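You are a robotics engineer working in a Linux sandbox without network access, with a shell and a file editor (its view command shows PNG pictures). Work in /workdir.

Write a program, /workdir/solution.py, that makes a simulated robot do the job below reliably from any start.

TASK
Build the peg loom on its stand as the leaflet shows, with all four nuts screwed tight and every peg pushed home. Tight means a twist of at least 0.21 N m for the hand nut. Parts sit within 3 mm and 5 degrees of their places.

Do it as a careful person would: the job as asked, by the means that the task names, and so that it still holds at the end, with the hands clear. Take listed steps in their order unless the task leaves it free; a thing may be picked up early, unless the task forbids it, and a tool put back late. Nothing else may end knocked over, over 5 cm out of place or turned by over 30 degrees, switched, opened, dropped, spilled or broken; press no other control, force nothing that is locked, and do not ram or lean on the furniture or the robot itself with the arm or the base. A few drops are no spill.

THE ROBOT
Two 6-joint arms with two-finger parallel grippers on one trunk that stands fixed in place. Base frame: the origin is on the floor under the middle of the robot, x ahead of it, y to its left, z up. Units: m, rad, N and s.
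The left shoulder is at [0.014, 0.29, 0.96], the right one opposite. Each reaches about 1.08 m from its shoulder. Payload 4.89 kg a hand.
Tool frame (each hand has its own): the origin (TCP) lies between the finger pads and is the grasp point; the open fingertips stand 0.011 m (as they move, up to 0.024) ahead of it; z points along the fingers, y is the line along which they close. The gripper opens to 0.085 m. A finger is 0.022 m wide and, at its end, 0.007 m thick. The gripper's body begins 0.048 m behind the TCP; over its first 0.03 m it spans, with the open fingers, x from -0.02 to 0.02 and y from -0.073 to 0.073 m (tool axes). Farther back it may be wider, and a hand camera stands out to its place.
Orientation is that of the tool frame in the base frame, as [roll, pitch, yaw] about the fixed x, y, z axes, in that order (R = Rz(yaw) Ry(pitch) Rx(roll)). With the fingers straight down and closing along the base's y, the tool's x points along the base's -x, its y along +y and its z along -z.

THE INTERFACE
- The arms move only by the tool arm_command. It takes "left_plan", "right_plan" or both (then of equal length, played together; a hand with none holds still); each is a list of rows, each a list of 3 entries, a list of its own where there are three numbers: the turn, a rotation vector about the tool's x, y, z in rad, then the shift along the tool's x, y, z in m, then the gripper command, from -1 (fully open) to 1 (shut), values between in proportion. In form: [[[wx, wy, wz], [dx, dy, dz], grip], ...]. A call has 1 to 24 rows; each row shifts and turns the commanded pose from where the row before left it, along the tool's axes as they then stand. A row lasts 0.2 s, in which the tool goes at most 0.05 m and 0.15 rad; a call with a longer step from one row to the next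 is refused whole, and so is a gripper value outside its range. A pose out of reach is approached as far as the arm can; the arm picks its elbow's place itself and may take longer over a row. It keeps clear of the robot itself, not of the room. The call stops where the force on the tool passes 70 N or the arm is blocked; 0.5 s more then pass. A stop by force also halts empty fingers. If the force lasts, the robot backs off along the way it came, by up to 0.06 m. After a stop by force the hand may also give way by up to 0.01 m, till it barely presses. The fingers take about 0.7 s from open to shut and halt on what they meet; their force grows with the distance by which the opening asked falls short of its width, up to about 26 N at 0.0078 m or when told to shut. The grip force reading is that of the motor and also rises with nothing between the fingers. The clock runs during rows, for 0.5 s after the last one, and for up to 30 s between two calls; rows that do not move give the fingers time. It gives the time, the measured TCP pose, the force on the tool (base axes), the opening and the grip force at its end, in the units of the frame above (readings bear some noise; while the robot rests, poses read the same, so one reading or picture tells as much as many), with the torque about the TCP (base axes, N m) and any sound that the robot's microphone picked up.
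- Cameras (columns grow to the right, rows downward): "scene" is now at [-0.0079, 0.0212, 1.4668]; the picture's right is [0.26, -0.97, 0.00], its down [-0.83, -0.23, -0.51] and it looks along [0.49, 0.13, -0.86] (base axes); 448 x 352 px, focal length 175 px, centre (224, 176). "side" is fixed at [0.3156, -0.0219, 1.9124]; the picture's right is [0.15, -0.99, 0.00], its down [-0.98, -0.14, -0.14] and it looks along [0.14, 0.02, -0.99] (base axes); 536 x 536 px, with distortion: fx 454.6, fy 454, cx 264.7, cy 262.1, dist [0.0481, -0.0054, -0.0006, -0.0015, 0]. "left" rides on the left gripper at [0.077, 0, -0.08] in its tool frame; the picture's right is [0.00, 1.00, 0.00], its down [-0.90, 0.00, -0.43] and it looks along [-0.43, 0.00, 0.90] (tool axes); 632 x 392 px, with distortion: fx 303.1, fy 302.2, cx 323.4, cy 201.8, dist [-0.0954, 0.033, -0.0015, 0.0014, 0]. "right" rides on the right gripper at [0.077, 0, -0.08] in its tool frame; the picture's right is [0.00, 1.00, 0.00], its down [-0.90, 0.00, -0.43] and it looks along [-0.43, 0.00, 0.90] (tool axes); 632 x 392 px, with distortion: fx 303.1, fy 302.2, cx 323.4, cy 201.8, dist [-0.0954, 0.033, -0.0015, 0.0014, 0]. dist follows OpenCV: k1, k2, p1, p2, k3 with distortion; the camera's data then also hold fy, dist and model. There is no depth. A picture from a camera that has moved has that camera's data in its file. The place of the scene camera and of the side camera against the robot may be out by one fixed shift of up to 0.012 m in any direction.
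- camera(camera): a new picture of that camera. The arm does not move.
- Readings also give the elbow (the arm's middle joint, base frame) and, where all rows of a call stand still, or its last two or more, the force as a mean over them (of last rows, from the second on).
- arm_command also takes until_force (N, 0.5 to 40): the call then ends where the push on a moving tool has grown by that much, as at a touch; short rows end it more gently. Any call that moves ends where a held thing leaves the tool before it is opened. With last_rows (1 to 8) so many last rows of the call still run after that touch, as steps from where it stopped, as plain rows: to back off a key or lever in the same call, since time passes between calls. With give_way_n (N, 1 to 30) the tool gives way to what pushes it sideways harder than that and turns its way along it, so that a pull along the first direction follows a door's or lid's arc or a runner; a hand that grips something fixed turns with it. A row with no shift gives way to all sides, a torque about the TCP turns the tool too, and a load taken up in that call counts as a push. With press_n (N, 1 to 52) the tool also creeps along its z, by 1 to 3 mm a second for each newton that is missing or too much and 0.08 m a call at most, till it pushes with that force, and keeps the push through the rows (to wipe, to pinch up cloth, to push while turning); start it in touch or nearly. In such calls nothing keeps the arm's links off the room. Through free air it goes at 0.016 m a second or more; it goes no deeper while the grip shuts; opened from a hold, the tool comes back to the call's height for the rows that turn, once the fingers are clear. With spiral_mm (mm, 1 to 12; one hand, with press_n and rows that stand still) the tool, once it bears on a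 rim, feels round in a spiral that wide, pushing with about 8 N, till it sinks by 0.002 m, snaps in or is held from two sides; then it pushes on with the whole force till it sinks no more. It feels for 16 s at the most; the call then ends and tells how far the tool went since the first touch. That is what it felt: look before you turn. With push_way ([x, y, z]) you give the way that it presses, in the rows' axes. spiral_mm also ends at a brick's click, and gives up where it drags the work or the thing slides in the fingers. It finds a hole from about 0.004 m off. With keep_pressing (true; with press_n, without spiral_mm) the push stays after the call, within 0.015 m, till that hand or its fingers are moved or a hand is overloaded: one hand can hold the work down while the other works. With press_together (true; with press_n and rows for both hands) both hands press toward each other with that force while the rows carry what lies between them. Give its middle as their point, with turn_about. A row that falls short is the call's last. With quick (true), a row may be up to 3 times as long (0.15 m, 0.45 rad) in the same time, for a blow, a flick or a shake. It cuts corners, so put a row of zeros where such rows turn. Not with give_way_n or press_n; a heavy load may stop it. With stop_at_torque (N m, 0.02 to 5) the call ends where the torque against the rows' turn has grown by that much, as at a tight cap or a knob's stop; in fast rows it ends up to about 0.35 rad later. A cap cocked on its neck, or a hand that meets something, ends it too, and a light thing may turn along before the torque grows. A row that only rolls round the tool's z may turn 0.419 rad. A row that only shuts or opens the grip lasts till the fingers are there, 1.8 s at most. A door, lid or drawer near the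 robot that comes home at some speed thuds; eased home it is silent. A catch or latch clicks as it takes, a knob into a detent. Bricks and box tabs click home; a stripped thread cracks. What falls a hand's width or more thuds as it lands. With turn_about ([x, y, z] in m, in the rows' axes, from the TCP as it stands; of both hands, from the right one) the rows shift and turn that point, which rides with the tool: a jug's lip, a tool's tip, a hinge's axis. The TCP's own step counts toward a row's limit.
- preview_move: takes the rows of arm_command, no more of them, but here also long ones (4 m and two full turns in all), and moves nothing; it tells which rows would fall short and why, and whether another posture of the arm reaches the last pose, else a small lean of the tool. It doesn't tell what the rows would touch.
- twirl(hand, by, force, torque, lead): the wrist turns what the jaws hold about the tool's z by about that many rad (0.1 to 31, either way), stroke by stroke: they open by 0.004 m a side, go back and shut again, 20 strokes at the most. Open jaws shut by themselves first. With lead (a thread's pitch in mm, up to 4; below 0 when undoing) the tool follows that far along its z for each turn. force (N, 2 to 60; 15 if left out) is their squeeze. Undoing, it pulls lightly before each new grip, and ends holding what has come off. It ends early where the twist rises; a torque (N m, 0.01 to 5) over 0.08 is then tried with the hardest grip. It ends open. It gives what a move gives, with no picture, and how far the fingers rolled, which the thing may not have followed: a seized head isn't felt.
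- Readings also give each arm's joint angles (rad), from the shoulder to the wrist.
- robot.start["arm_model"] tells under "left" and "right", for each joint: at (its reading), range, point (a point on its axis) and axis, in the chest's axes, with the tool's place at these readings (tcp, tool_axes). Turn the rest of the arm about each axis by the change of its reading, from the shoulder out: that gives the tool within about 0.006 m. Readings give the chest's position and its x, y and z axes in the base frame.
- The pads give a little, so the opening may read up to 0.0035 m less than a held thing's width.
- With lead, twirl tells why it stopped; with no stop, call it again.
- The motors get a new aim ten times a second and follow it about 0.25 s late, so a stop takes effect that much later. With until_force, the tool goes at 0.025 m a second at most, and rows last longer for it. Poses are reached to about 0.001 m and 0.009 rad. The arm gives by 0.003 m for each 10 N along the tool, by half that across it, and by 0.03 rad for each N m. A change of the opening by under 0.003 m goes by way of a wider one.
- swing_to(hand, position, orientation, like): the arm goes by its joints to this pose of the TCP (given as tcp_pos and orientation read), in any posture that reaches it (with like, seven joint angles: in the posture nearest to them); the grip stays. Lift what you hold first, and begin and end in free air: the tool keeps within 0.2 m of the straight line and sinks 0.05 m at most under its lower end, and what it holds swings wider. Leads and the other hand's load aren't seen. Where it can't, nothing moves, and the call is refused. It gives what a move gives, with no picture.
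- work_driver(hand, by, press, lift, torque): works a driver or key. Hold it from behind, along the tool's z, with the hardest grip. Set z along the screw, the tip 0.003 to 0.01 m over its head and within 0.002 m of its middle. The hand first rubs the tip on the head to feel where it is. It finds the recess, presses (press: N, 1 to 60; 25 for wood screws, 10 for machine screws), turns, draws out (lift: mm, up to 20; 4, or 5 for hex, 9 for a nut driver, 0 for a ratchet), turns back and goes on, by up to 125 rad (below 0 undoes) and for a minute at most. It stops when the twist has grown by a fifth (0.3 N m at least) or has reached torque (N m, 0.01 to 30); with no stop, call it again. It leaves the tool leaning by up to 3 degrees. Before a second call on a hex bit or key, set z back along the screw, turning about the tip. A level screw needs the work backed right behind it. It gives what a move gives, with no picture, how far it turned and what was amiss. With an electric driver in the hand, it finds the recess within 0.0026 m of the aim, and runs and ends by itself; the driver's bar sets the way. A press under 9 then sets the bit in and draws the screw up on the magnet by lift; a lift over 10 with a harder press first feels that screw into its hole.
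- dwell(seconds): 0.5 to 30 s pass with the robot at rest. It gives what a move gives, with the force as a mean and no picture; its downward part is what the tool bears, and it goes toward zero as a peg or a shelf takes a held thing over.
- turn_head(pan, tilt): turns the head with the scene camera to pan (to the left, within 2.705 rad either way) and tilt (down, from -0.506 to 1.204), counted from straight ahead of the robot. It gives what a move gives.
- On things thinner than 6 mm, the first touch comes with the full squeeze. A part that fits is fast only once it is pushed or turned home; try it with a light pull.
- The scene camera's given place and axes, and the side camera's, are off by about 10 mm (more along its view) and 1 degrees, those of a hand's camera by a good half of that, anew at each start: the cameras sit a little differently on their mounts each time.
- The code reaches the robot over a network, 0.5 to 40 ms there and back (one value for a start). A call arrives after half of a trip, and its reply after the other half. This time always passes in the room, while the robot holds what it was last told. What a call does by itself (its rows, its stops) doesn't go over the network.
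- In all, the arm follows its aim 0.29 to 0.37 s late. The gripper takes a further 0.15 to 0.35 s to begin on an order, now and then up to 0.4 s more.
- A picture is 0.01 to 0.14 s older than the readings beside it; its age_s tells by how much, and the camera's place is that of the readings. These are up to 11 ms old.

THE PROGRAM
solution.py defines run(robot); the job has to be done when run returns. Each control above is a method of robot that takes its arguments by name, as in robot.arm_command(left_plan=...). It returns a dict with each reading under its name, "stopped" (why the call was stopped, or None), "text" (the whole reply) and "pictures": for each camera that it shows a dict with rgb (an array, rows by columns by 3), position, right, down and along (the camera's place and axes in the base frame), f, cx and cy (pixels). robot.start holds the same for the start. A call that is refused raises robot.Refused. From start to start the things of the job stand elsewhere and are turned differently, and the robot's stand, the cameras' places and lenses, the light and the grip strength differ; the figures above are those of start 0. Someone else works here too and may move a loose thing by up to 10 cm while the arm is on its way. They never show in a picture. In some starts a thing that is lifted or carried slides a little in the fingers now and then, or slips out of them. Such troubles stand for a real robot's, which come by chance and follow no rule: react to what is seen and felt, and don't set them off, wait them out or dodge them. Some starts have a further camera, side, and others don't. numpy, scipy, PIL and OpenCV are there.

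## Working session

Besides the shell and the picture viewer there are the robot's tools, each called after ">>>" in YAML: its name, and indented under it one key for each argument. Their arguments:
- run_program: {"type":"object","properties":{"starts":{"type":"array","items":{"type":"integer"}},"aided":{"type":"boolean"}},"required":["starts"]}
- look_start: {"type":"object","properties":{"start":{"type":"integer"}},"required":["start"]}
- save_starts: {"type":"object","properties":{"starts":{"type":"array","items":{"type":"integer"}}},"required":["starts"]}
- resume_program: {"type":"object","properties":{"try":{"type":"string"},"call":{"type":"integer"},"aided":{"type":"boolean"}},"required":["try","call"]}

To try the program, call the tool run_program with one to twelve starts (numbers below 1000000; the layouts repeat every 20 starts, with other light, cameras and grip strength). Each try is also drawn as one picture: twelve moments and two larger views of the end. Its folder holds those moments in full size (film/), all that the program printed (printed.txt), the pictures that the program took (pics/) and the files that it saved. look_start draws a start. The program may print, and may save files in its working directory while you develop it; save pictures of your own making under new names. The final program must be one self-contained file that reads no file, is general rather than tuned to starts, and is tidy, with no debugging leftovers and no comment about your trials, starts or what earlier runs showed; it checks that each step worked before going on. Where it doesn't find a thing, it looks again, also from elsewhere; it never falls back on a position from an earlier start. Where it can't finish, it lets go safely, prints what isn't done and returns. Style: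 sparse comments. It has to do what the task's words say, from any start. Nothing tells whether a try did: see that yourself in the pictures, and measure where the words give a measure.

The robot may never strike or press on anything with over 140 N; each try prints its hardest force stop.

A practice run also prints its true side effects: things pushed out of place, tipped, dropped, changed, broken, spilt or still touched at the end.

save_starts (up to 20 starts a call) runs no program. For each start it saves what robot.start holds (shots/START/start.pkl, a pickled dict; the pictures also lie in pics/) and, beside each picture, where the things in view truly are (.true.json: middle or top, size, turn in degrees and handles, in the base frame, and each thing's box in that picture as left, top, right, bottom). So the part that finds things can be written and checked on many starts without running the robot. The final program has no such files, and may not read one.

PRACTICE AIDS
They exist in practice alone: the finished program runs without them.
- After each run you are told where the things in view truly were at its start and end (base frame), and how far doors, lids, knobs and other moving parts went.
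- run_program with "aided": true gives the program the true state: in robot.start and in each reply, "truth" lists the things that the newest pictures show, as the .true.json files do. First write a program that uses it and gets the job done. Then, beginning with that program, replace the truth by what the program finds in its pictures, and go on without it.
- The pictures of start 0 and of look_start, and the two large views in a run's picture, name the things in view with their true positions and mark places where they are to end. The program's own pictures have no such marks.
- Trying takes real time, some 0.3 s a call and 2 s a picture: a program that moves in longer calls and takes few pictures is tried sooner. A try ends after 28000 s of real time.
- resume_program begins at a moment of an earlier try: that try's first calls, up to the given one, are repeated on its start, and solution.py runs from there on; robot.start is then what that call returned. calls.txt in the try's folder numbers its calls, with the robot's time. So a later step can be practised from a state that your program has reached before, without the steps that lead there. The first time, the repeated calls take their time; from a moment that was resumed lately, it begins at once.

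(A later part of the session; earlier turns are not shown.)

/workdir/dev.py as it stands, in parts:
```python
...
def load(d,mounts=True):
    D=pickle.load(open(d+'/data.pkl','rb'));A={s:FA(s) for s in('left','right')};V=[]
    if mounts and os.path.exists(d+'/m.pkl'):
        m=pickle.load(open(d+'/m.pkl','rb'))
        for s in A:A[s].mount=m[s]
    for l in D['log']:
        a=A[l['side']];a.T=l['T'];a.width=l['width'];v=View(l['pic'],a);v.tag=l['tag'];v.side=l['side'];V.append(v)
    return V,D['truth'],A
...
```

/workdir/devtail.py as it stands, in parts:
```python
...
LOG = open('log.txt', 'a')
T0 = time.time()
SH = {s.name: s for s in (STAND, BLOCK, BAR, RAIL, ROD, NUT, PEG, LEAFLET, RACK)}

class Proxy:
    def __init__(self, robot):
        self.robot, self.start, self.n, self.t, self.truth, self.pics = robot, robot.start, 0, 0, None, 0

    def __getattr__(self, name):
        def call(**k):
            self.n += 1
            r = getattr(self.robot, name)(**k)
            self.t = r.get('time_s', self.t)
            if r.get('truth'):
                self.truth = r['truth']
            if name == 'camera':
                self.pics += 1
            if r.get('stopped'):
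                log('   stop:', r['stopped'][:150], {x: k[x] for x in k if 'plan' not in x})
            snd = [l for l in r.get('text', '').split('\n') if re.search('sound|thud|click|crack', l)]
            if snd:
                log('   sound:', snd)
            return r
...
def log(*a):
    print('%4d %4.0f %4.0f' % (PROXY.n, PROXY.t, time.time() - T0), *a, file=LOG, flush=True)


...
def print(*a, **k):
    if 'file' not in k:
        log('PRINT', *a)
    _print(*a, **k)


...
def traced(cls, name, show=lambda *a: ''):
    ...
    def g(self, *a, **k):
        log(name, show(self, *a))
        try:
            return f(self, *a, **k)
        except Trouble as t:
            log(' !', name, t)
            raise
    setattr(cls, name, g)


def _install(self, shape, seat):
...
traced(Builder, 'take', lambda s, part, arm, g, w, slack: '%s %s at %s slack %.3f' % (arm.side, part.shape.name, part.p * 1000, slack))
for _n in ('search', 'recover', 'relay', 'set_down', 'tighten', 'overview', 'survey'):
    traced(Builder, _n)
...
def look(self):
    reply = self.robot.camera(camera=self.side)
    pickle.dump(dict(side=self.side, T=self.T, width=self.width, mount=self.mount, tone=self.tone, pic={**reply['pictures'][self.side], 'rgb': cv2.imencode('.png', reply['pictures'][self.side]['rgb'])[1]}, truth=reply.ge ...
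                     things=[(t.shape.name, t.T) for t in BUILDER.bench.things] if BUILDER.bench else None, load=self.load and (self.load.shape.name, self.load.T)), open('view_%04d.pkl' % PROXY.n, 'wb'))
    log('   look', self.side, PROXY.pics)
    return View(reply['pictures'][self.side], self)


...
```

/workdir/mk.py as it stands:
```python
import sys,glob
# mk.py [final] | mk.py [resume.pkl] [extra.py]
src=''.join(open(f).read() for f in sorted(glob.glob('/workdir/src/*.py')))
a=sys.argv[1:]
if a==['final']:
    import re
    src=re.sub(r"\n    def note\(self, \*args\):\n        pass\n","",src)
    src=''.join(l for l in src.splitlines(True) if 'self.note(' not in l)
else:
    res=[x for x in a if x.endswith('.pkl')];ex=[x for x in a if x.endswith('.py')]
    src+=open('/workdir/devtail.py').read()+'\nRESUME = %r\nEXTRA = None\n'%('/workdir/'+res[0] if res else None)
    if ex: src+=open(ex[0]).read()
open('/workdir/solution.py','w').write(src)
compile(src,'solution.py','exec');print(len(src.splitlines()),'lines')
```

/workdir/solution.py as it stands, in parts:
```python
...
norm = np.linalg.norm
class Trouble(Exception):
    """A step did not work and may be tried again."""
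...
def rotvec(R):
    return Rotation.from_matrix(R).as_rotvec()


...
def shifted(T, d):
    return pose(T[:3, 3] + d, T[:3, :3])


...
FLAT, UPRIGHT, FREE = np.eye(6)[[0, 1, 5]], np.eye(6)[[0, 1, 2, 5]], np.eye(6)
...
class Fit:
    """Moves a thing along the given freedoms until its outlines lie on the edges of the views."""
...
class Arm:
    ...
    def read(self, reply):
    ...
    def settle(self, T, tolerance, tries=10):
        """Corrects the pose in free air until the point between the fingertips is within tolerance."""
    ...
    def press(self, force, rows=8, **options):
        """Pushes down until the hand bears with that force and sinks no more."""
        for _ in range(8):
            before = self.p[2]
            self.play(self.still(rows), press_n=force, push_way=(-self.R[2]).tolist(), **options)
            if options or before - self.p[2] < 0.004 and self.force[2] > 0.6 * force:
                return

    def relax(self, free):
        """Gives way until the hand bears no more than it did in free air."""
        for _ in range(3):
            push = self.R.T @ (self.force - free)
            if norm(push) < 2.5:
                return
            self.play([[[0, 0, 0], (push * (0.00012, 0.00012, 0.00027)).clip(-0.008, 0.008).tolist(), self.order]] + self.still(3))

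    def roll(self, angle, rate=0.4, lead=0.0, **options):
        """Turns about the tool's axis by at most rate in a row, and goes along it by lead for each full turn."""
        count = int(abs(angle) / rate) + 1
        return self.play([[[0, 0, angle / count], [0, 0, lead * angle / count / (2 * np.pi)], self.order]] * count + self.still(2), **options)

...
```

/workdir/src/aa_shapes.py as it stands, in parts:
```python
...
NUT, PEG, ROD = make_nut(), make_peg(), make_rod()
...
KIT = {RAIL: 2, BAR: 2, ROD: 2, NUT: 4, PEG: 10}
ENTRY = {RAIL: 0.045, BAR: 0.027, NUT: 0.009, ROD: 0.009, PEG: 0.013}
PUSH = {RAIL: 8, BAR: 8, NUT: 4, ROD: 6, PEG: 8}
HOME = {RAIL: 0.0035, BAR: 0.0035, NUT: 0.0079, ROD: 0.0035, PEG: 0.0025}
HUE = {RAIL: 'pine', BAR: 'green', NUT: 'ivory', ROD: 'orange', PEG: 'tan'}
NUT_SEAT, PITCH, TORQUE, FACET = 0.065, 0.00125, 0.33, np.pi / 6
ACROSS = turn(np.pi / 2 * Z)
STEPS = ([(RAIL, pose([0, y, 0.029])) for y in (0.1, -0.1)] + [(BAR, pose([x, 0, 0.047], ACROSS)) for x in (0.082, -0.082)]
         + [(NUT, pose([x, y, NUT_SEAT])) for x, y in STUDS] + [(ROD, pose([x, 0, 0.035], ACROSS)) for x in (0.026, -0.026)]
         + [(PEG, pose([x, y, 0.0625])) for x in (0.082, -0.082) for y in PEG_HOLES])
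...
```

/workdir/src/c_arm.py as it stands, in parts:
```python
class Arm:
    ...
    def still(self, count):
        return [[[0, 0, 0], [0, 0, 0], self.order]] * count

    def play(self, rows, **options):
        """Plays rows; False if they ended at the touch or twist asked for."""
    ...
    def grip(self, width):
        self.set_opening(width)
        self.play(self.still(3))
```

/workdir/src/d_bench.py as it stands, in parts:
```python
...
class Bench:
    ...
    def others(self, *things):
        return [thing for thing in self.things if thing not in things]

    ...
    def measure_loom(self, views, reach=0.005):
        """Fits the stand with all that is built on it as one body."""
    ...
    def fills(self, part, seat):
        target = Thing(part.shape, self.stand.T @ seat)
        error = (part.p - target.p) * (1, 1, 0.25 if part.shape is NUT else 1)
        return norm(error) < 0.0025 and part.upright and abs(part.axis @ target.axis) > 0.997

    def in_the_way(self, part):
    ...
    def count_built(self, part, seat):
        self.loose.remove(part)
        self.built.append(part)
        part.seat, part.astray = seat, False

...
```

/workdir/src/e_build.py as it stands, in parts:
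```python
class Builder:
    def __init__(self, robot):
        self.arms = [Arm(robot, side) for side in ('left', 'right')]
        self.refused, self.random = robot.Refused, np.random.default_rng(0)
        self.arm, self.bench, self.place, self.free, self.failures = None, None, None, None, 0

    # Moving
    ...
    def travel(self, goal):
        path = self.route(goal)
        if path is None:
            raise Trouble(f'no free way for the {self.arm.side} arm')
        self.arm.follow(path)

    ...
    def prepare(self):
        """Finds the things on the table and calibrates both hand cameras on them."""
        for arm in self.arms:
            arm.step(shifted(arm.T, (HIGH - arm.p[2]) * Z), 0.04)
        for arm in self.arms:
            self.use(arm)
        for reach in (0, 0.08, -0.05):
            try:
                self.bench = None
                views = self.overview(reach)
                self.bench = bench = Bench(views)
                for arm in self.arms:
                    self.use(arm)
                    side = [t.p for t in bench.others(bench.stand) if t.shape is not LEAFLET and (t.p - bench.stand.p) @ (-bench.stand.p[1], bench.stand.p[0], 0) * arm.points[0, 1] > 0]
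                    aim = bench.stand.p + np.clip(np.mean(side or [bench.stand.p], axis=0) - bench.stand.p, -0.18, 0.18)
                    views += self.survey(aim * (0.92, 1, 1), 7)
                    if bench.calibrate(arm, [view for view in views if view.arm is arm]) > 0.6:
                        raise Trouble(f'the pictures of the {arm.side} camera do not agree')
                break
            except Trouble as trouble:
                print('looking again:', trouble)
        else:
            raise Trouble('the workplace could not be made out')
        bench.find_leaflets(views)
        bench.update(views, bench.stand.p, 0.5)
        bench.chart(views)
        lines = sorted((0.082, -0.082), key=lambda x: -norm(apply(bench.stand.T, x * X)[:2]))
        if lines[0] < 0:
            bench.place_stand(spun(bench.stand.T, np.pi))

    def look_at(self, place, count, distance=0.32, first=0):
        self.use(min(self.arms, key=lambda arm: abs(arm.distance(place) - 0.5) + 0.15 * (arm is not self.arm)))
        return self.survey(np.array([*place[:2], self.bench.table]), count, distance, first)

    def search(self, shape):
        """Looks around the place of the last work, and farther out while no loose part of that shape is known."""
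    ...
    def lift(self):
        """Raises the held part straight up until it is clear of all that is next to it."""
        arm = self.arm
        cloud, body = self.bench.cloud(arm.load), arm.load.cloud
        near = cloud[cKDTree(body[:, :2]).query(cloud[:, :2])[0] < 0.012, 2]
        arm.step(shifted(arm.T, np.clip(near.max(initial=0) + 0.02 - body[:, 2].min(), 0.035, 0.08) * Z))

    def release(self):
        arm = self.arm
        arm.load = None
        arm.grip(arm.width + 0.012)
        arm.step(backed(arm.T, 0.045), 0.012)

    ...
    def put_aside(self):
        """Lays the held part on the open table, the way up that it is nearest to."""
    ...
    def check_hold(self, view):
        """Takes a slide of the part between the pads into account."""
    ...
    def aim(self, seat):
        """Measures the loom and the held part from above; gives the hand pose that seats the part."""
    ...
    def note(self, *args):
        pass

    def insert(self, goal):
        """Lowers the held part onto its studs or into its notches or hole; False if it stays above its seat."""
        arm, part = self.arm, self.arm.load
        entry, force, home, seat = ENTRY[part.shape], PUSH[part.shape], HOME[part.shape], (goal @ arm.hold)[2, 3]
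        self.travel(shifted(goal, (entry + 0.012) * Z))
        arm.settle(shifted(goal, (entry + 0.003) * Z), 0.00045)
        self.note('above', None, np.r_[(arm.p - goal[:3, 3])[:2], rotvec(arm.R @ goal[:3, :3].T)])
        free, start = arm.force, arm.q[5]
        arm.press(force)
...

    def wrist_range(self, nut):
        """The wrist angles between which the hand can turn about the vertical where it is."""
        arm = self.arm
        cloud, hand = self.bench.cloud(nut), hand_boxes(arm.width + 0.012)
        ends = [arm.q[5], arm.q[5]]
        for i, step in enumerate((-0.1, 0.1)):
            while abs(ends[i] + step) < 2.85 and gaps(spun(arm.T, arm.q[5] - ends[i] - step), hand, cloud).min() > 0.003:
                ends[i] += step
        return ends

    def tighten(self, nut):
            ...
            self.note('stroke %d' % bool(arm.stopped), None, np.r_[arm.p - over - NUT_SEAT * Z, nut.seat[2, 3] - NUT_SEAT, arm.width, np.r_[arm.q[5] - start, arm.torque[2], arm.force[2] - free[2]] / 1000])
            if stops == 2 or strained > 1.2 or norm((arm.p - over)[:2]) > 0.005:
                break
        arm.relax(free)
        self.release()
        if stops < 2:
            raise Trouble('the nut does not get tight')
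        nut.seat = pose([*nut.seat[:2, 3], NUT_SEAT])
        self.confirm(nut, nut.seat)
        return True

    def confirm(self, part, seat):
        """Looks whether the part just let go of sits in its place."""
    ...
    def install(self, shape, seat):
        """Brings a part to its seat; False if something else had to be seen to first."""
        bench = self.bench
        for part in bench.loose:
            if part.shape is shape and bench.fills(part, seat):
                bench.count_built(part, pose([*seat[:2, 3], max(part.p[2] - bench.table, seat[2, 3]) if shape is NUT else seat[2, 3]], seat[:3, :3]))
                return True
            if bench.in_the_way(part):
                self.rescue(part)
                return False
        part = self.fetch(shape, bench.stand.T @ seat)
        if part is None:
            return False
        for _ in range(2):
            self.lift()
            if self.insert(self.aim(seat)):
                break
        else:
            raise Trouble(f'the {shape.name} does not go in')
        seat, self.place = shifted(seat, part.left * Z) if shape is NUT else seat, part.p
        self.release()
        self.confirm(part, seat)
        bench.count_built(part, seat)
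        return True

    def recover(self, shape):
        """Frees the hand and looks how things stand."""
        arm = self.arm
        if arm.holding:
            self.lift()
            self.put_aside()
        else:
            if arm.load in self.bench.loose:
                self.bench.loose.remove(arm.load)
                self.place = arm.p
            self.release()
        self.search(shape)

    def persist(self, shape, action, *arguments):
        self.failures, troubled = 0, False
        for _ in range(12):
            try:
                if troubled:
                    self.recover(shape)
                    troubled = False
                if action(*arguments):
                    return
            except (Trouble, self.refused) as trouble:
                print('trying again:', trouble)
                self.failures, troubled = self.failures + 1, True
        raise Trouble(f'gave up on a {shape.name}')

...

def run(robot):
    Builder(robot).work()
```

```bash
cd /workdir; cat ed.py; cat > /tmp/e1.py <<'EOF'
import sys; sys.path.insert(0,'/workdir')
p='/workdir/src/e_build.py'
s=open(p).read()
a=s.index('    def insert(self, goal):'); b=s.index('    def wrist_range(')
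s=s[:a]+'''    def lower(self, goal):
        """Brings the held part down towards its seat until it bears on something; gives the seat's height."""
        arm, part = self.arm, self.arm.load
        self.travel(shifted(goal, (ENTRY[part.shape] + 0.012) * Z))
        arm.settle(shifted(goal, (ENTRY[part.shape] + 0.003) * Z), 0.00045)
        self.note('above', None, np.r_[(arm.p - goal[:3, 3])[:2], rotvec(arm.R @ goal[:3, :3].T)])
        self.free = arm.force
        arm.press(PUSH[part.shape])
        self.note('insert', None, np.r_[(arm.p - goal[:3, 3])[:2], part.p[2] - (goal @ arm.hold)[2, 3], (arm.force - self.free) / 1000])
        return (goal @ arm.hold)[2, 3]

    def insert(self, seat):
        """Pushes the held part onto its studs or into its notches or hole; gives its seat, or None if it stays above."""
        arm, part = self.arm, self.arm.load
        goal = self.aim(seat)
        level, force, home = self.lower(goal), PUSH[part.shape], HOME[part.shape]
        if part.p[2] - level > home:
            self.check_hold(arm.look())
        if part.p[2] - level > ENTRY[part.shape] - 0.003:
            arm.press(force, 4, spiral_mm=3)
            self.note('spiral', None, np.r_[(arm.p - goal[:3, 3])[:2], part.p[2] - level, (arm.force - self.free) / 1000])
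        if part.p[2] - level > home or part.shape is PEG:
            arm.press(1.6 * force, 5)
            self.note('harder', None, np.r_[(arm.p - goal[:3, 3])[:2], part.p[2] - level, (arm.force - self.free) / 1000])
        done = part.p[2] - level < home
        arm.relax(self.free)
        return seat if done else None

    def start_nut(self, seat):
        """Gives the held nut its first turn on a stud; gives where it then sits, or None if it has not caught."""
        arm, nut = self.arm, self.arm.load
        goal = self.aim(seat)
        level = self.lower(goal)
        start, caught = arm.q[5], max(level + HOME[NUT], nut.p[2] - 0.0005)
        arm.roll(self.wrist_range(nut)[1] - start, press_n=PUSH[NUT])
        self.note('first turn', None, np.r_[(arm.p - goal[:3, 3])[:2], nut.p[2] - level, (arm.q[5] - start) / 1000, (arm.force - self.free) / 1000])
        if nut.p[2] > caught:
            arm.roll(start - arm.q[5])
            return None
        arm.relax(self.free)
        return shifted(seat, (THREAD - PITCH * (arm.q[5] - start) / (2 * np.pi)) * Z)

'''+s[b:]
s=s.replace('''            if self.insert(self.aim(seat)):
                break
        else:
            raise Trouble(f'the {shape.name} does not go in')
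        seat, self.place = shifted(seat, part.left * Z) if shape is NUT else seat, part.p
        self.release()
        self.confirm(part, seat)
        bench.count_built(part, seat)
        return True
''','''            reached = self.start_nut(seat) if shape is NUT else self.insert(seat)
            if reached is not None:
                break
        else:
            raise Trouble(f'the {shape.name} does not go in')
        self.place = part.p
        self.release()
        self.confirm(part, reached)
        bench.count_built(part, reached)
        return True
''')
s=s.replace('''        self.refused, self.random = robot.Refused, np.random.default_rng(0)
        self.arm, self.bench, self.place, self.free, self.failures = None, None, None, None, 0
''','''        self.faults, self.random = (Trouble, robot.Refused, ValueError, np.linalg.LinAlgError, cv2.error), np.random.default_rng(0)
        self.arm, self.bench, self.place, self.free = None, None, None, None
        self.failures, self.tight = 0, 0
''')
s=s.replace("except (Trouble, self.refused) as trouble:","except self.faults as trouble:")
s=s.replace('''            except Trouble as trouble:
                print('looking again:', trouble)''','''            except self.faults as trouble:
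                print('looking again:', trouble)''')
s=s.replace('''        self.confirm(nut, nut.seat)
        return True
''','''        self.confirm(nut, nut.seat)
        self.tight += 1
        return True
''')
a=s.index('    def recover(self, shape):'); b=s.index('def run(robot)')
s=s[:a]+'''    def free_hand(self):
        arm = self.arm
        if arm.holding:
            self.lift()
            self.put_aside()
        else:
            if arm.load and arm.load in self.bench.loose:
                self.bench.loose.remove(arm.load)
                self.place = arm.p
            self.release()

    def persist(self, shape, action, *arguments):
        """Repeats an action until it has worked; after trouble the hand is freed and the table is looked over."""
        self.failures, troubled = 0, False
        for _ in range(12):
            try:
                if troubled:
                    self.free_hand()
                    self.search(shape)
                    troubled = False
                if action(*arguments):
                    return
            except self.faults as trouble:
                print('trying again:', trouble)
                self.failures, troubled = self.failures + 1, True
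        raise Trouble(f'gave up on a {shape.name}')

    def audit(self):
        """Looks over the whole loom; a rod or peg that has left its place becomes due again."""
        bench = self.bench
        views = self.look_at(bench.stand.p, 3)
        if not views or not bench.measure_loom(views):
            raise Trouble('the loom is not where it was')
        for part in [t for t in bench.built if t.shape in (ROD, PEG)]:
            fit = Fit(part, views, bench.others(part, bench.stand), UPRIGHT, 0.003)
            self.note('audit ' + part.shape.name, fit, fit.p - part.p)
        return True

    def build(self):
        self.prepare()
        self.place = self.bench.stand.p
        for _ in range(3):
            for shape, seat in self.bench.due():
                self.persist(shape, self.install, shape, seat)
                if shape is NUT:
                    self.persist(shape, self.tighten, self.bench.built[-1])
            self.persist(PEG, self.audit)
            if not self.bench.due():
                break

    def withdraw(self):
        """Puts down what the hand may still hold and takes it away from the work."""
        for step in (self.free_hand, self.release) * bool(self.arm.load) + (lambda: self.travel(self.arm.park),):
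            try:
                step()
            except self.faults as trouble:
                print('while withdrawing:', trouble)

    def work(self):
        try:
            self.build()
        except self.faults as trouble:
            print('stopped:', trouble)
        self.withdraw()
        due = [shape for shape, _ in (self.bench.due() if self.bench else STEPS)]
        undone = [f'{due.count(shape)} x {shape.name} not in place' for shape in KIT if shape in due]
        undone += [f'{KIT[NUT] - self.tight} x nut not tight'] * (self.tight < KIT[NUT])
        print('not done: ' + ', '.join(undone) if undone else 'the loom is built')


'''+s[b:]
open(p,'w').write(s)
from ed import sub
p='/workdir/src/aa_shapes.py'; s=open(p).read()
s=s.replace("NUT_SEAT, PITCH, TORQUE, FACET = 0.065, 0.00125, 0.33, np.pi / 6","NUT_SEAT, THREAD, PITCH, TORQUE, FACET = 0.065, 0.0076, 0.00125, 0.33, np.pi / 6")
open(p,'w').write(s)
p='/workdir/src/d_bench.py'; s=open(p).read()
s=s.replace('''        error = (part.p - target.p) * (1, 1, 0.25 if part.shape is NUT else 1)
        return norm(error) < 0.0025 and part.upright and abs(part.axis @ target.axis) > 0.997
''','''        error = (part.p - target.p) * ((0.6, 0.6, 0.2) if part.shape is NUT else 1)
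        return norm(error) < 0.0025 and part.upright and abs(part.axis @ target.axis) > (0.98 if part.shape is NUT else 0.997)
''')
open(p,'w').write(s)
p='/workdir/devtail.py'; s=open(p).read()
s=s.replace("for _n in ('search', 'recover', 'relay', 'set_down', 'tighten', 'overview', 'survey'):","for _n in ('search', 'free_hand', 'relay', 'set_down', 'tighten', 'overview', 'survey', 'rescue', 'audit', 'withdraw'):")
s=s.replace("self.robot, self.start, self.n, self.t, self.truth, self.pics = robot, robot.start, 0, 0, None, 0","self.robot, self.start, self.n, self.t, self.truth, self.pics = robot, robot.start, 0, 0, None, 0\n        self.Refused = robot.Refused")
s=s.replace("            self.n += 1\n","            self.n += 1\n            if time.time() - T0 > LIMIT:\n                raise SystemExit('time limit')\n")
s=s.replace("T0 = time.time()\n","T0, LIMIT = time.time(), 6000\n")
s=s.replace('''        except Trouble as t:
            log(' !', name, t)
            raise''','''        except Trouble as t:
            log(' !', name, t)
            raise
        except Exception:
            log(' !!', name, traceback.format_exc())
            raise''')
open(p,'w').write(s)
EOF
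python /tmp/e1.py; python mk.py
cat > lint.py <<'EOF'
import ast,builtins,sys,symtable,re
src=open(sys.argv[1] if len(sys.argv)>1 else 'solution.py').read()
top=symtable.symtable(src,'s','exec')
G={s.get_name() for s in top.get_symbols() if s.is_assigned() or s.is_imported() or s.is_namespace()}|set(dir(builtins))
used=set()
def walk(t):
    for s in t.get_symbols():
        if s.is_global() and s.is_referenced():
            used.add(s.get_name())
            if s.get_name() not in G: print('undefined',s.get_name(),t.get_name())
        if t.get_type()=='function' and s.is_local() and not s.is_referenced() and not s.get_name().startswith(('_','.')) and s.get_name()!='self':
            def free(c): return any(x.get_name()==s.get_name() and x.is_free() for x in c.get_symbols()) or any(free(k) for k in c.get_children())
            if not any(free(c) for c in t.get_children()): print('unused local',s.get_name(),t.get_name())
    for c in t.get_children(): walk(c)
walk(top)
print('unused globals',[s.get_name() for s in top.get_symbols() if s.get_name() not in used and not s.is_referenced()])
tree=ast.parse(src)
st={n.attr for n in ast.walk(tree) if isinstance(n,ast.Attribute) and isinstance(n.ctx,ast.Store)}|{n.name for c in ast.walk(tree) if isinstance(c,ast.ClassDef) for n in c.body if isinstance(n,ast.FunctionDef)}
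ld={n.attr for n in ast.walk(tree) if isinstance(n,ast.Attribute) and isinstance(n.ctx,ast.Load)}
own={n.attr for n in ast.walk(tree) if isinstance(n,ast.Attribute) and isinstance(n.ctx,ast.Load) and ast.unparse(n.value) in ('self','arm','bench','part','self.arm','self.bench','nut','fit','view','thing','shape','part.shape')}
print('never set',own-st); print('never read',st-ld)
EOF
python lint.py; python -c "
import numpy as np
from scipy.spatial import cKDTree
print(cKDTree(np.zeros((0,2))).query(np.ones((3,2))))"
```

```text
def sub(f,*pairs):
    f='/workdir/src/'+f
    s=open(f).read()
    for a,b in pairs:
        assert a in s,(f,a)
        s=s.replace(a,b)
    open(f,'w').write(s)
1715 lines
unused local light lambda
unused local light lambda
unused local blue lambda
unused local light lambda
unused local light lambda
unused local light lambda
unused local light lambda
unused local light lambda
unused local light lambda
unused local others __init__
unused local reach __init__
unused local name genexpr
unused local moves weakest
unused local e weakest
unused local others __init__
unused local floor __init__
unused local colour layers
unused local poses misfit
unused local middle find_astray
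unused local along find_astray
unused local points gaps
unused local middle gaps
unused local half gaps
unused local things others
unused local strange chart
unused local hold places
unused local turns places
unused local view check_hold
unused local freedoms check_hold
unused local args note
unused local due work
undefined PROXY log
unused local a lambda
undefined PROXY _install
unused local s lambda
unused local g lambda
unused local w lambda
undefined BUILDER look
undefined PROXY look
undefined PROXY run
undefined BUILDER run
unused globals ['ACROSS', 'run', 'os', 'copy', '_look']
never set set()
never read {'__init__', '__getattr__', 'truth'}
(array([inf, inf, inf]), array([0, 0, 0]))
```

```bash
cd /workdir; cat > x4.py <<'EOF'


_insert = Builder.insert


def insert(self, seat):
    ok = _insert(self, seat)
    arm = self.arm
    if ok is not None and arm.load.shape is PEG and len(self.bench.built) == 10 and re.search('start(46|0)$', os.getcwd()):
        peg = arm.load

        def pull(tag):
            z, out = arm.p[2], []
            for i in range(8):
                arm.play([[[0, 0, 0], [0, 0, -0.0004], arm.order]] + arm.still(5))
                out.append('%.1f:%.1f' % (1000 * (arm.p[2] - z), arm.force[2] - self.free[2]))
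            log('PULL', tag, ' '.join(out))
            arm.press(13)
            log('  back', 1000 * (arm.p[2] - z), arm.force)
            arm.relax(self.free)
        pull('first')
        T, hold = arm.T, arm.hold
        arm.load = None
        arm.grip(0.025)
        arm.step(shifted(T, 0.03 * Z))
        arm.grip(0)
        arm.settle(shifted(T, 0.026 * Z), 0.0005)
        for f in (5, 10, 20, 30, 45, 5):
            arm.press(f)
            log('PUSH', f, 1000 * (arm.p - T[:3, 3]), arm.force - self.free, arm.width)
        arm.step(shifted(T, 0.03 * Z))
        arm.grip(0.025)
        arm.settle(T, 0.0005)
        arm.grip(0)
        arm.load, arm.hold = peg, hold
        arm.press(8)
        log('  regrip', 1000 * (arm.p - T[:3, 3]), arm.force)
        arm.relax(self.free)
        pull('second')
    return ok


Builder.insert = insert
EOF
python mk.py x4.py; ls runs | tail -5; ls runs/032_start0 | head -20; free -m
```

```text
1758 lines
030_start2
030_start5
031_start2
032_start0
032_start2
calls.txt
film
film.png
log.txt
pics
printed.txt
solution.py
state_0048.pkl
state_0075.pkl
state_0109.pkl
state_0136.pkl
state_0159.pkl
state_0453.pkl
state_0562.pkl
state_0730.pkl
state_0753.pkl
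view_0005.pkl
view_0007.pkl
view_0010.pkl
view_0012.pkl
               total        used        free      shared  buff/cache   available
Mem:            3987         336        3692          13         165        3650
Swap:              0           0           0
```

>>> run_program:
  starts: [0,46,47,55,42,49]

```text
start 0: the program ran to its end; ended at 980 s after 515 calls; force stops 0; side effects: none; picture: runs/033_start0/film.png
truly, at the start (base frame, m): loom stand middle [0.492, 0.11, 0.773], turned -90.0 degrees; notched rail middle [0.504, 0.284, 0.749], turned 168.0 degrees; peg bar middle [0.444, 0.354, 0.749], turned -2.0 degrees; lease rod middle [0.301, 0.163, 0.758], turned -89.0 degrees; warp peg middle [0.302, -0.248, 0.76], turned -75.0 degrees; warp peg middle [0.655, -0.158, 0.76], turned -60.0 degrees; warp peg middle [0.378, -0.239, 0.76], turned -24.0 degrees; warp peg middle [0.275, -0.198, 0.76], turned -45.0 degrees; warp peg middle [0.421, -0.181, 0.76], turned 166.0 degrees; notched rail middle [0.507, 0.426, 0.749], turned 2.0 degrees; peg bar middle [0.452, 0.495, 0.749], turned 10.0 degrees; lease rod middle [0.345, 0.164, 0.758], turned -89.0 degrees; warp peg middle [0.641, -0.195, 0.76], turned 171.0 degrees; warp peg middle [0.606, -0.256, 0.76], turned -65.0 degrees; warp peg middle [0.436, -0.255, 0.76], turned -75.0 degrees; warp peg middle [0.373, -0.16, 0.76], turned 7.0 degrees
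truly, at the end (base frame, m): loom stand middle [0.492, 0.11, 0.773], turned -90.0 degrees; notched rail middle [0.492, 0.211, 0.769], turned -180.0 degrees; peg bar middle [0.444, 0.415, 0.754], turned -9.0 degrees; lease rod middle [0.301, 0.163, 0.758], turned -89.0 degrees; warp peg middle [0.302, -0.248, 0.76], turned -75.0 degrees; warp peg middle [0.655, -0.158, 0.76], turned -60.0 degrees; warp peg middle [0.378, -0.239, 0.76], turned -24.0 degrees; warp peg middle [0.275, -0.198, 0.76], turned -45.0 degrees; warp peg middle [0.421, -0.181, 0.76], turned 166.0 degrees; notched rail middle [0.492, 0.011, 0.769], turned 0.0 degrees; peg bar middle [0.574, 0.109, 0.787], turned 90.0 degrees; lease rod middle [0.345, 0.164, 0.758], turned -89.0 degrees; warp peg middle [0.641, -0.195, 0.76], turned 171.0 degrees; warp peg middle [0.606, -0.256, 0.76], turned -65.0 degrees; warp peg middle [0.436, -0.255, 0.76], turned -75.0 degrees; warp peg middle [0.373, -0.16, 0.76], turned 7.0 degrees
trying again: the bar has slipped out
trying again: the bar has slipped out
trying again: the bar has slipped out
stopped: gave up on a bar
not done: 1 x bar not in place, 2 x rod not in place, 4 x nut not in place, 10 x peg not in place, 4 x nut not tight

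start 46: the program ran to its end; ended at 1886 s after 954 calls; force stops 0; side effects: none; picture: runs/033_start46/film.png
truly, at the start (base frame, m): loom stand middle [0.574, 0.174, 0.773], turned -90.0 degrees; notched rail middle [0.582, 0.338, 0.749], turned -6.0 degrees; peg bar middle [0.538, 0.395, 0.749], turned -2.0 degrees; lease rod middle [0.334, 0.161, 0.758], turned -82.0 degrees; warp peg middle [0.314, -0.013, 0.76], turned 138.0 degrees; warp peg middle [0.655, -0.061, 0.76], turned -150.0 degrees; warp peg middle [0.407, -0.072, 0.76], turned 44.0 degrees; warp peg middle [0.668, 0.017, 0.76], turned 119.0 degrees; warp peg middle [0.381, -0.03, 0.76], turned 18.0 degrees; notched rail middle [0.559, 0.484, 0.749], turned -9.0 degrees; peg bar middle [0.494, 0.562, 0.749], turned -5.0 degrees; lease rod middle [0.377, 0.167, 0.758], turned -82.0 degrees; warp peg middle [0.495, -0.186, 0.746], turned 92.0 degrees; warp peg middle [0.63, -0.172, 0.76], turned -86.0 degrees; warp peg middle [0.632, 0.015, 0.76], turned -117.0 degrees; warp peg middle [0.43, -0.127, 0.76], turned 135.0 degrees
truly, at the end (base frame, m): loom stand middle [0.572, 0.174, 0.773], turned -89.0 degrees; notched rail middle [0.571, 0.274, 0.769], turned 1.0 degrees; peg bar middle [0.654, 0.175, 0.787], turned -89.0 degrees; lease rod middle [0.546, 0.173, 0.775], turned -89.0 degrees; warp peg middle [0.491, 0.142, 0.802], turned 159.0 degrees; warp peg middle [0.654, 0.175, 0.802], turned -138.0 degrees; warp peg middle [0.491, 0.111, 0.802], turned 64.0 degrees; warp peg middle [0.655, 0.114, 0.802], turned 94.0 degrees; warp peg middle [0.653, 0.237, 0.802], turned 52.0 degrees; notched rail middle [0.573, 0.073, 0.769], turned 1.0 degrees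; peg bar middle [0.49, 0.173, 0.787], turned -89.0 degrees; lease rod middle [0.598, 0.175, 0.775], turned -89.0 degrees; warp peg middle [0.489, 0.235, 0.802], turned 159.0 degrees; warp peg middle [0.49, 0.203, 0.802], turned -68.0 degrees; warp peg middle [0.654, 0.144, 0.802], turned -104.0 degrees; warp peg middle [0.49, 0.173, 0.802], turned 159.0 degrees
trying again: the nut was not caught squarely
trying again: the nut does not get tight
trying again: the nut does not get tight
trying again: the nut does not get tight
trying again: the nut does not get tight
trying again: the nut does not get tight
the loom is built

start 47: the program ran to its end; ended at 2259 s after 1430 calls; force stops 0; side effects: none; picture: runs/033_start47/film.png
truly, at the start (base frame, m): loom stand middle [0.42, 0.282, 0.773], turned -91.0 degrees; notched rail middle [0.329, 0.44, 0.749], turned -1.0 degrees; peg bar middle [0.323, 0.506, 0.749], turned 0.0 degrees; lease rod middle [0.22, 0.263, 0.758], turned -96.0 degrees; warp peg middle [0.579, 0.164, 0.76], turned -2.0 degrees; warp peg middle [0.579, 0.069, 0.76], turned -6.0 degrees; warp peg middle [0.227, 0.006, 0.76], turned 175.0 degrees; warp peg middle [0.33, -0.133, 0.76], turned 149.0 degrees; warp peg middle [0.555, -0.015, 0.76], turned 122.0 degrees; notched rail middle [0.444, 0.575, 0.749], turned -2.0 degrees; peg bar middle [0.502, 0.634, 0.749], turned -6.0 degrees; lease rod middle [0.264, 0.258, 0.758], turned -96.0 degrees; warp peg middle [0.638, -0.099, 0.76], turned 90.0 degrees; warp peg middle [0.213, 0.09, 0.76], turned 152.0 degrees; warp peg middle [0.564, 0.102, 0.76], turned 96.0 degrees; warp peg middle [0.345, 0.106, 0.76], turned 34.0 degrees
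truly, at the end (base frame, m): loom stand middle [0.421, 0.281, 0.773], turned -92.0 degrees; notched rail middle [0.425, 0.38, 0.769], turned -2.0 degrees; peg bar middle [0.502, 0.277, 0.787], turned -92.0 degrees; lease rod middle [0.395, 0.281, 0.775], turned -92.0 degrees; warp peg middle [0.5, 0.215, 0.802], turned -12.0 degrees; warp peg middle [0.502, 0.277, 0.802], turned 0.0 degrees; warp peg middle [0.339, 0.252, 0.802], turned -153.0 degrees; warp peg middle [0.34, 0.283, 0.802], turned -166.0 degrees; warp peg middle [0.504, 0.339, 0.802], turned 143.0 degrees; notched rail middle [0.417, 0.182, 0.769], turned -2.0 degrees; peg bar middle [0.34, 0.283, 0.787], turned -92.0 degrees; lease rod middle [0.447, 0.28, 0.775], turned -92.0 degrees; warp peg middle [0.341, 0.314, 0.802], turned 119.0 degrees; warp peg middle [0.338, 0.221, 0.802], turned -176.0 degrees; warp peg middle [0.501, 0.247, 0.802], turned 119.0 degrees; warp peg middle [0.503, 0.308, 0.802], turned 56.0 degrees
trying again: the stand is not where it was
stopped: gave up on a peg
not done: 1 x peg not in place

start 55: the program ran to its end; ended at 896 s after 405 calls; force stops 0; side effects: none; picture: runs/033_start55/film.png
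truly, at the start (base frame, m): loom stand middle [0.737, 0.058, 0.773], turned -141.0 degrees; notched rail middle [0.791, 0.245, 0.749], turned -44.0 degrees; peg bar middle [0.88, 0.237, 0.749], turned -47.0 degrees; lease rod middle [0.562, 0.17, 0.758], turned -133.0 degrees; warp peg middle [0.381, -0.124, 0.76], turned -69.0 degrees; warp peg middle [0.463, -0.221, 0.76], turned -47.0 degrees; warp peg middle [0.626, -0.284, 0.76], turned 59.0 degrees; warp peg middle [0.497, -0.043, 0.76], turned -135.0 degrees; warp peg middle [0.372, 0.013, 0.76], turned 133.0 degrees; notched rail middle [0.882, 0.318, 0.749], turned -46.0 degrees; peg bar middle [1.017, 0.324, 0.749], turned 151.0 degrees; lease rod middle [0.595, 0.14, 0.758], turned -133.0 degrees; warp peg middle [0.546, 0.007, 0.76], turned 2.0 degrees; warp peg middle [0.635, -0.177, 0.76], turned -49.0 degrees; warp peg middle [0.468, 0.0, 0.76], turned -8.0 degrees; warp peg middle [0.445, 0.139, 0.76], turned 104.0 degrees
truly, at the end (base frame, m): loom stand middle [0.737, 0.058, 0.773], turned -141.0 degrees; notched rail middle [0.862, 0.457, 0.753], turned 33.0 degrees; peg bar middle [0.88, 0.237, 0.749], turned -47.0 degrees; lease rod middle [0.562, 0.17, 0.758], turned -133.0 degrees; warp peg middle [0.381, -0.124, 0.76], turned -69.0 degrees; warp peg middle [0.463, -0.221, 0.76], turned -47.0 degrees; warp peg middle [0.626, -0.284, 0.76], turned 59.0 degrees; warp peg middle [0.497, -0.043, 0.76], turned -135.0 degrees; warp peg middle [0.372, 0.013, 0.76], turned 133.0 degrees; notched rail middle [0.814, 0.121, 0.769], turned -51.0 degrees; peg bar middle [1.017, 0.324, 0.749], turned 151.0 degrees; lease rod middle [0.595, 0.14, 0.758], turned -133.0 degrees; warp peg middle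 [0.546, 0.007, 0.76], turned 2.0 degrees; warp peg middle [0.635, -0.177, 0.76], turned -49.0 degrees; warp peg middle [0.468, 0.0, 0.76], turned -8.0 degrees; warp peg middle [0.445, 0.139, 0.76], turned 104.0 degrees
trying again: the rail has slipped out
stopped: gave up on a rail
not done: 1 x rail not in place, 2 x bar not in place, 2 x rod not in place, 4 x nut not in place, 10 x peg not in place, 4 x nut not tight

start 42: the program ran to its end; ended at 638 s after 339 calls; force stops 0; side effects: none; picture: runs/033_start42/film.png
truly, at the start (base frame, m): loom stand middle [0.479, 0.205, 0.773], turned -178.0 degrees; notched rail middle [0.431, 0.357, 0.749], turned -176.0 degrees; peg bar middle [0.402, 0.408, 0.749], turned 0.0 degrees; lease rod middle [0.244, 0.151, 0.758], turned -107.0 degrees; warp peg middle [0.595, -0.186, 0.76], turned 149.0 degrees; warp peg middle [0.339, -0.136, 0.76], turned -21.0 degrees; warp peg middle [0.293, -0.137, 0.76], turned 166.0 degrees; warp peg middle [0.365, -0.078, 0.76], turned 9.0 degrees; warp peg middle [0.549, -0.026, 0.76], turned -148.0 degrees; notched rail middle [0.337, 0.472, 0.749], turned 0.0 degrees; peg bar middle [0.4, 0.536, 0.749], turned -9.0 degrees; lease rod middle [0.286, 0.138, 0.758], turned -107.0 degrees; warp peg middle [0.319, -0.085, 0.76], turned -137.0 degrees; warp peg middle [0.355, -0.225, 0.76], turned -111.0 degrees; warp peg middle [0.383, -0.143, 0.76], turned 135.0 degrees; warp peg middle [0.241, -0.085, 0.76], turned -58.0 degrees
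truly, at the end (base frame, m): loom stand middle [0.479, 0.205, 0.773], turned -178.0 degrees; notched rail middle [0.38, 0.202, 0.769], turned 92.0 degrees; peg bar middle [0.475, 0.287, 0.787], turned 2.0 degrees; lease rod middle [0.244, 0.151, 0.758], turned -107.0 degrees; warp peg middle [0.595, -0.186, 0.76], turned 149.0 degrees; warp peg middle [0.339, -0.136, 0.76], turned -21.0 degrees; warp peg middle [0.293, -0.137, 0.76], turned 166.0 degrees; warp peg middle [0.365, -0.078, 0.76], turned 9.0 degrees; warp peg middle [0.549, -0.026, 0.76], turned -148.0 degrees; notched rail middle [0.58, 0.209, 0.769], turned -88.0 degrees; peg bar middle [0.483, 0.124, 0.787], turned -178.0 degrees; lease rod middle [0.286, 0.138, 0.758], turned -107.0 degrees; warp peg middle [0.319, -0.085, 0.76], turned -137.0 degrees; warp peg middle [0.355, -0.225, 0.76], turned -111.0 degrees; warp peg middle [0.383, -0.143, 0.76], turned 135.0 degrees; warp peg middle [0.241, -0.085, 0.76], turned -58.0 degrees
trying again: the fingers met something beside the bar
trying again: the nut has slipped out
trying again: the nut is not where it was
trying again: the nut is not where it was
trying again: the nut is not where it was
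trying again: the nut is not where it was
trying again: the nut is not where it was
trying again: the nut is not where it was
trying again: the nut is not where it was
trying again: the nut is not where it was
trying again: the nut is not where it was
trying again: the nut is not where it was
trying again: the nut is not where it was
stopped: gave up on a nut
not done: 2 x rod not in place, 4 x nut not in place, 10 x peg not in place, 4 x nut not tight

start 49: the program ran to its end; ended at 2060 s after 1167 calls; force stops 0; side effects: none; picture: runs/033_start49/film.png
truly, at the start (base frame, m): loom stand middle [0.478, 0.209, 0.773], turned -92.0 degrees; notched rail middle [0.388, 0.39, 0.749], turned -174.0 degrees; peg bar middle [0.433, 0.448, 0.749], turned -1.0 degrees; lease rod middle [0.29, 0.21, 0.758], turned -90.0 degrees; warp peg middle [0.613, 0.064, 0.76], turned -170.0 degrees; warp peg middle [0.422, -0.142, 0.76], turned 171.0 degrees; warp peg middle [0.278, -0.006, 0.76], turned -40.0 degrees; warp peg middle [0.28, 0.062, 0.76], turned 97.0 degrees; warp peg middle [0.347, 0.042, 0.76], turned 126.0 degrees; notched rail middle [0.44, 0.5, 0.749], turned 0.0 degrees; peg bar middle [0.376, 0.574, 0.749], turned 167.0 degrees; lease rod middle [0.334, 0.21, 0.758], turned -90.0 degrees; warp peg middle [0.338, -0.104, 0.76], turned -47.0 degrees; warp peg middle [0.626, -0.004, 0.76], turned -39.0 degrees; warp peg middle [0.284, -0.081, 0.76], turned 160.0 degrees; warp peg middle [0.44, -0.039, 0.76], turned -111.0 degrees
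truly, at the end (base frame, m): loom stand middle [0.476, 0.208, 0.773], turned -93.0 degrees; notched rail middle [0.482, 0.308, 0.769], turned 177.0 degrees; peg bar middle [0.558, 0.204, 0.787], turned -93.0 degrees; lease rod middle [0.451, 0.209, 0.775], turned -93.0 degrees; warp peg middle [0.554, 0.143, 0.802], turned -165.0 degrees; warp peg middle [0.396, 0.244, 0.802], turned -162.0 degrees; warp peg middle [0.391, 0.151, 0.802], turned -27.0 degrees; warp peg middle [0.561, 0.266, 0.802], turned 123.0 degrees; warp peg middle [0.558, 0.204, 0.802], turned 152.0 degrees; notched rail middle [0.471, 0.108, 0.769], turned -3.0 degrees; peg bar middle [0.394, 0.213, 0.787], turned 87.0 degrees; lease rod middle [0.502, 0.207, 0.775], turned -93.0 degrees; warp peg middle [0.395, 0.213, 0.802], turned -10.0 degrees; warp peg middle [0.556, 0.173, 0.802], turned -30.0 degrees; warp peg middle [0.393, 0.182, 0.802], turned -178.0 degrees; warp peg middle [0.559, 0.235, 0.802], turned -84.0 degrees
stopped: gave up on a peg
not done: 1 x peg not in place
```

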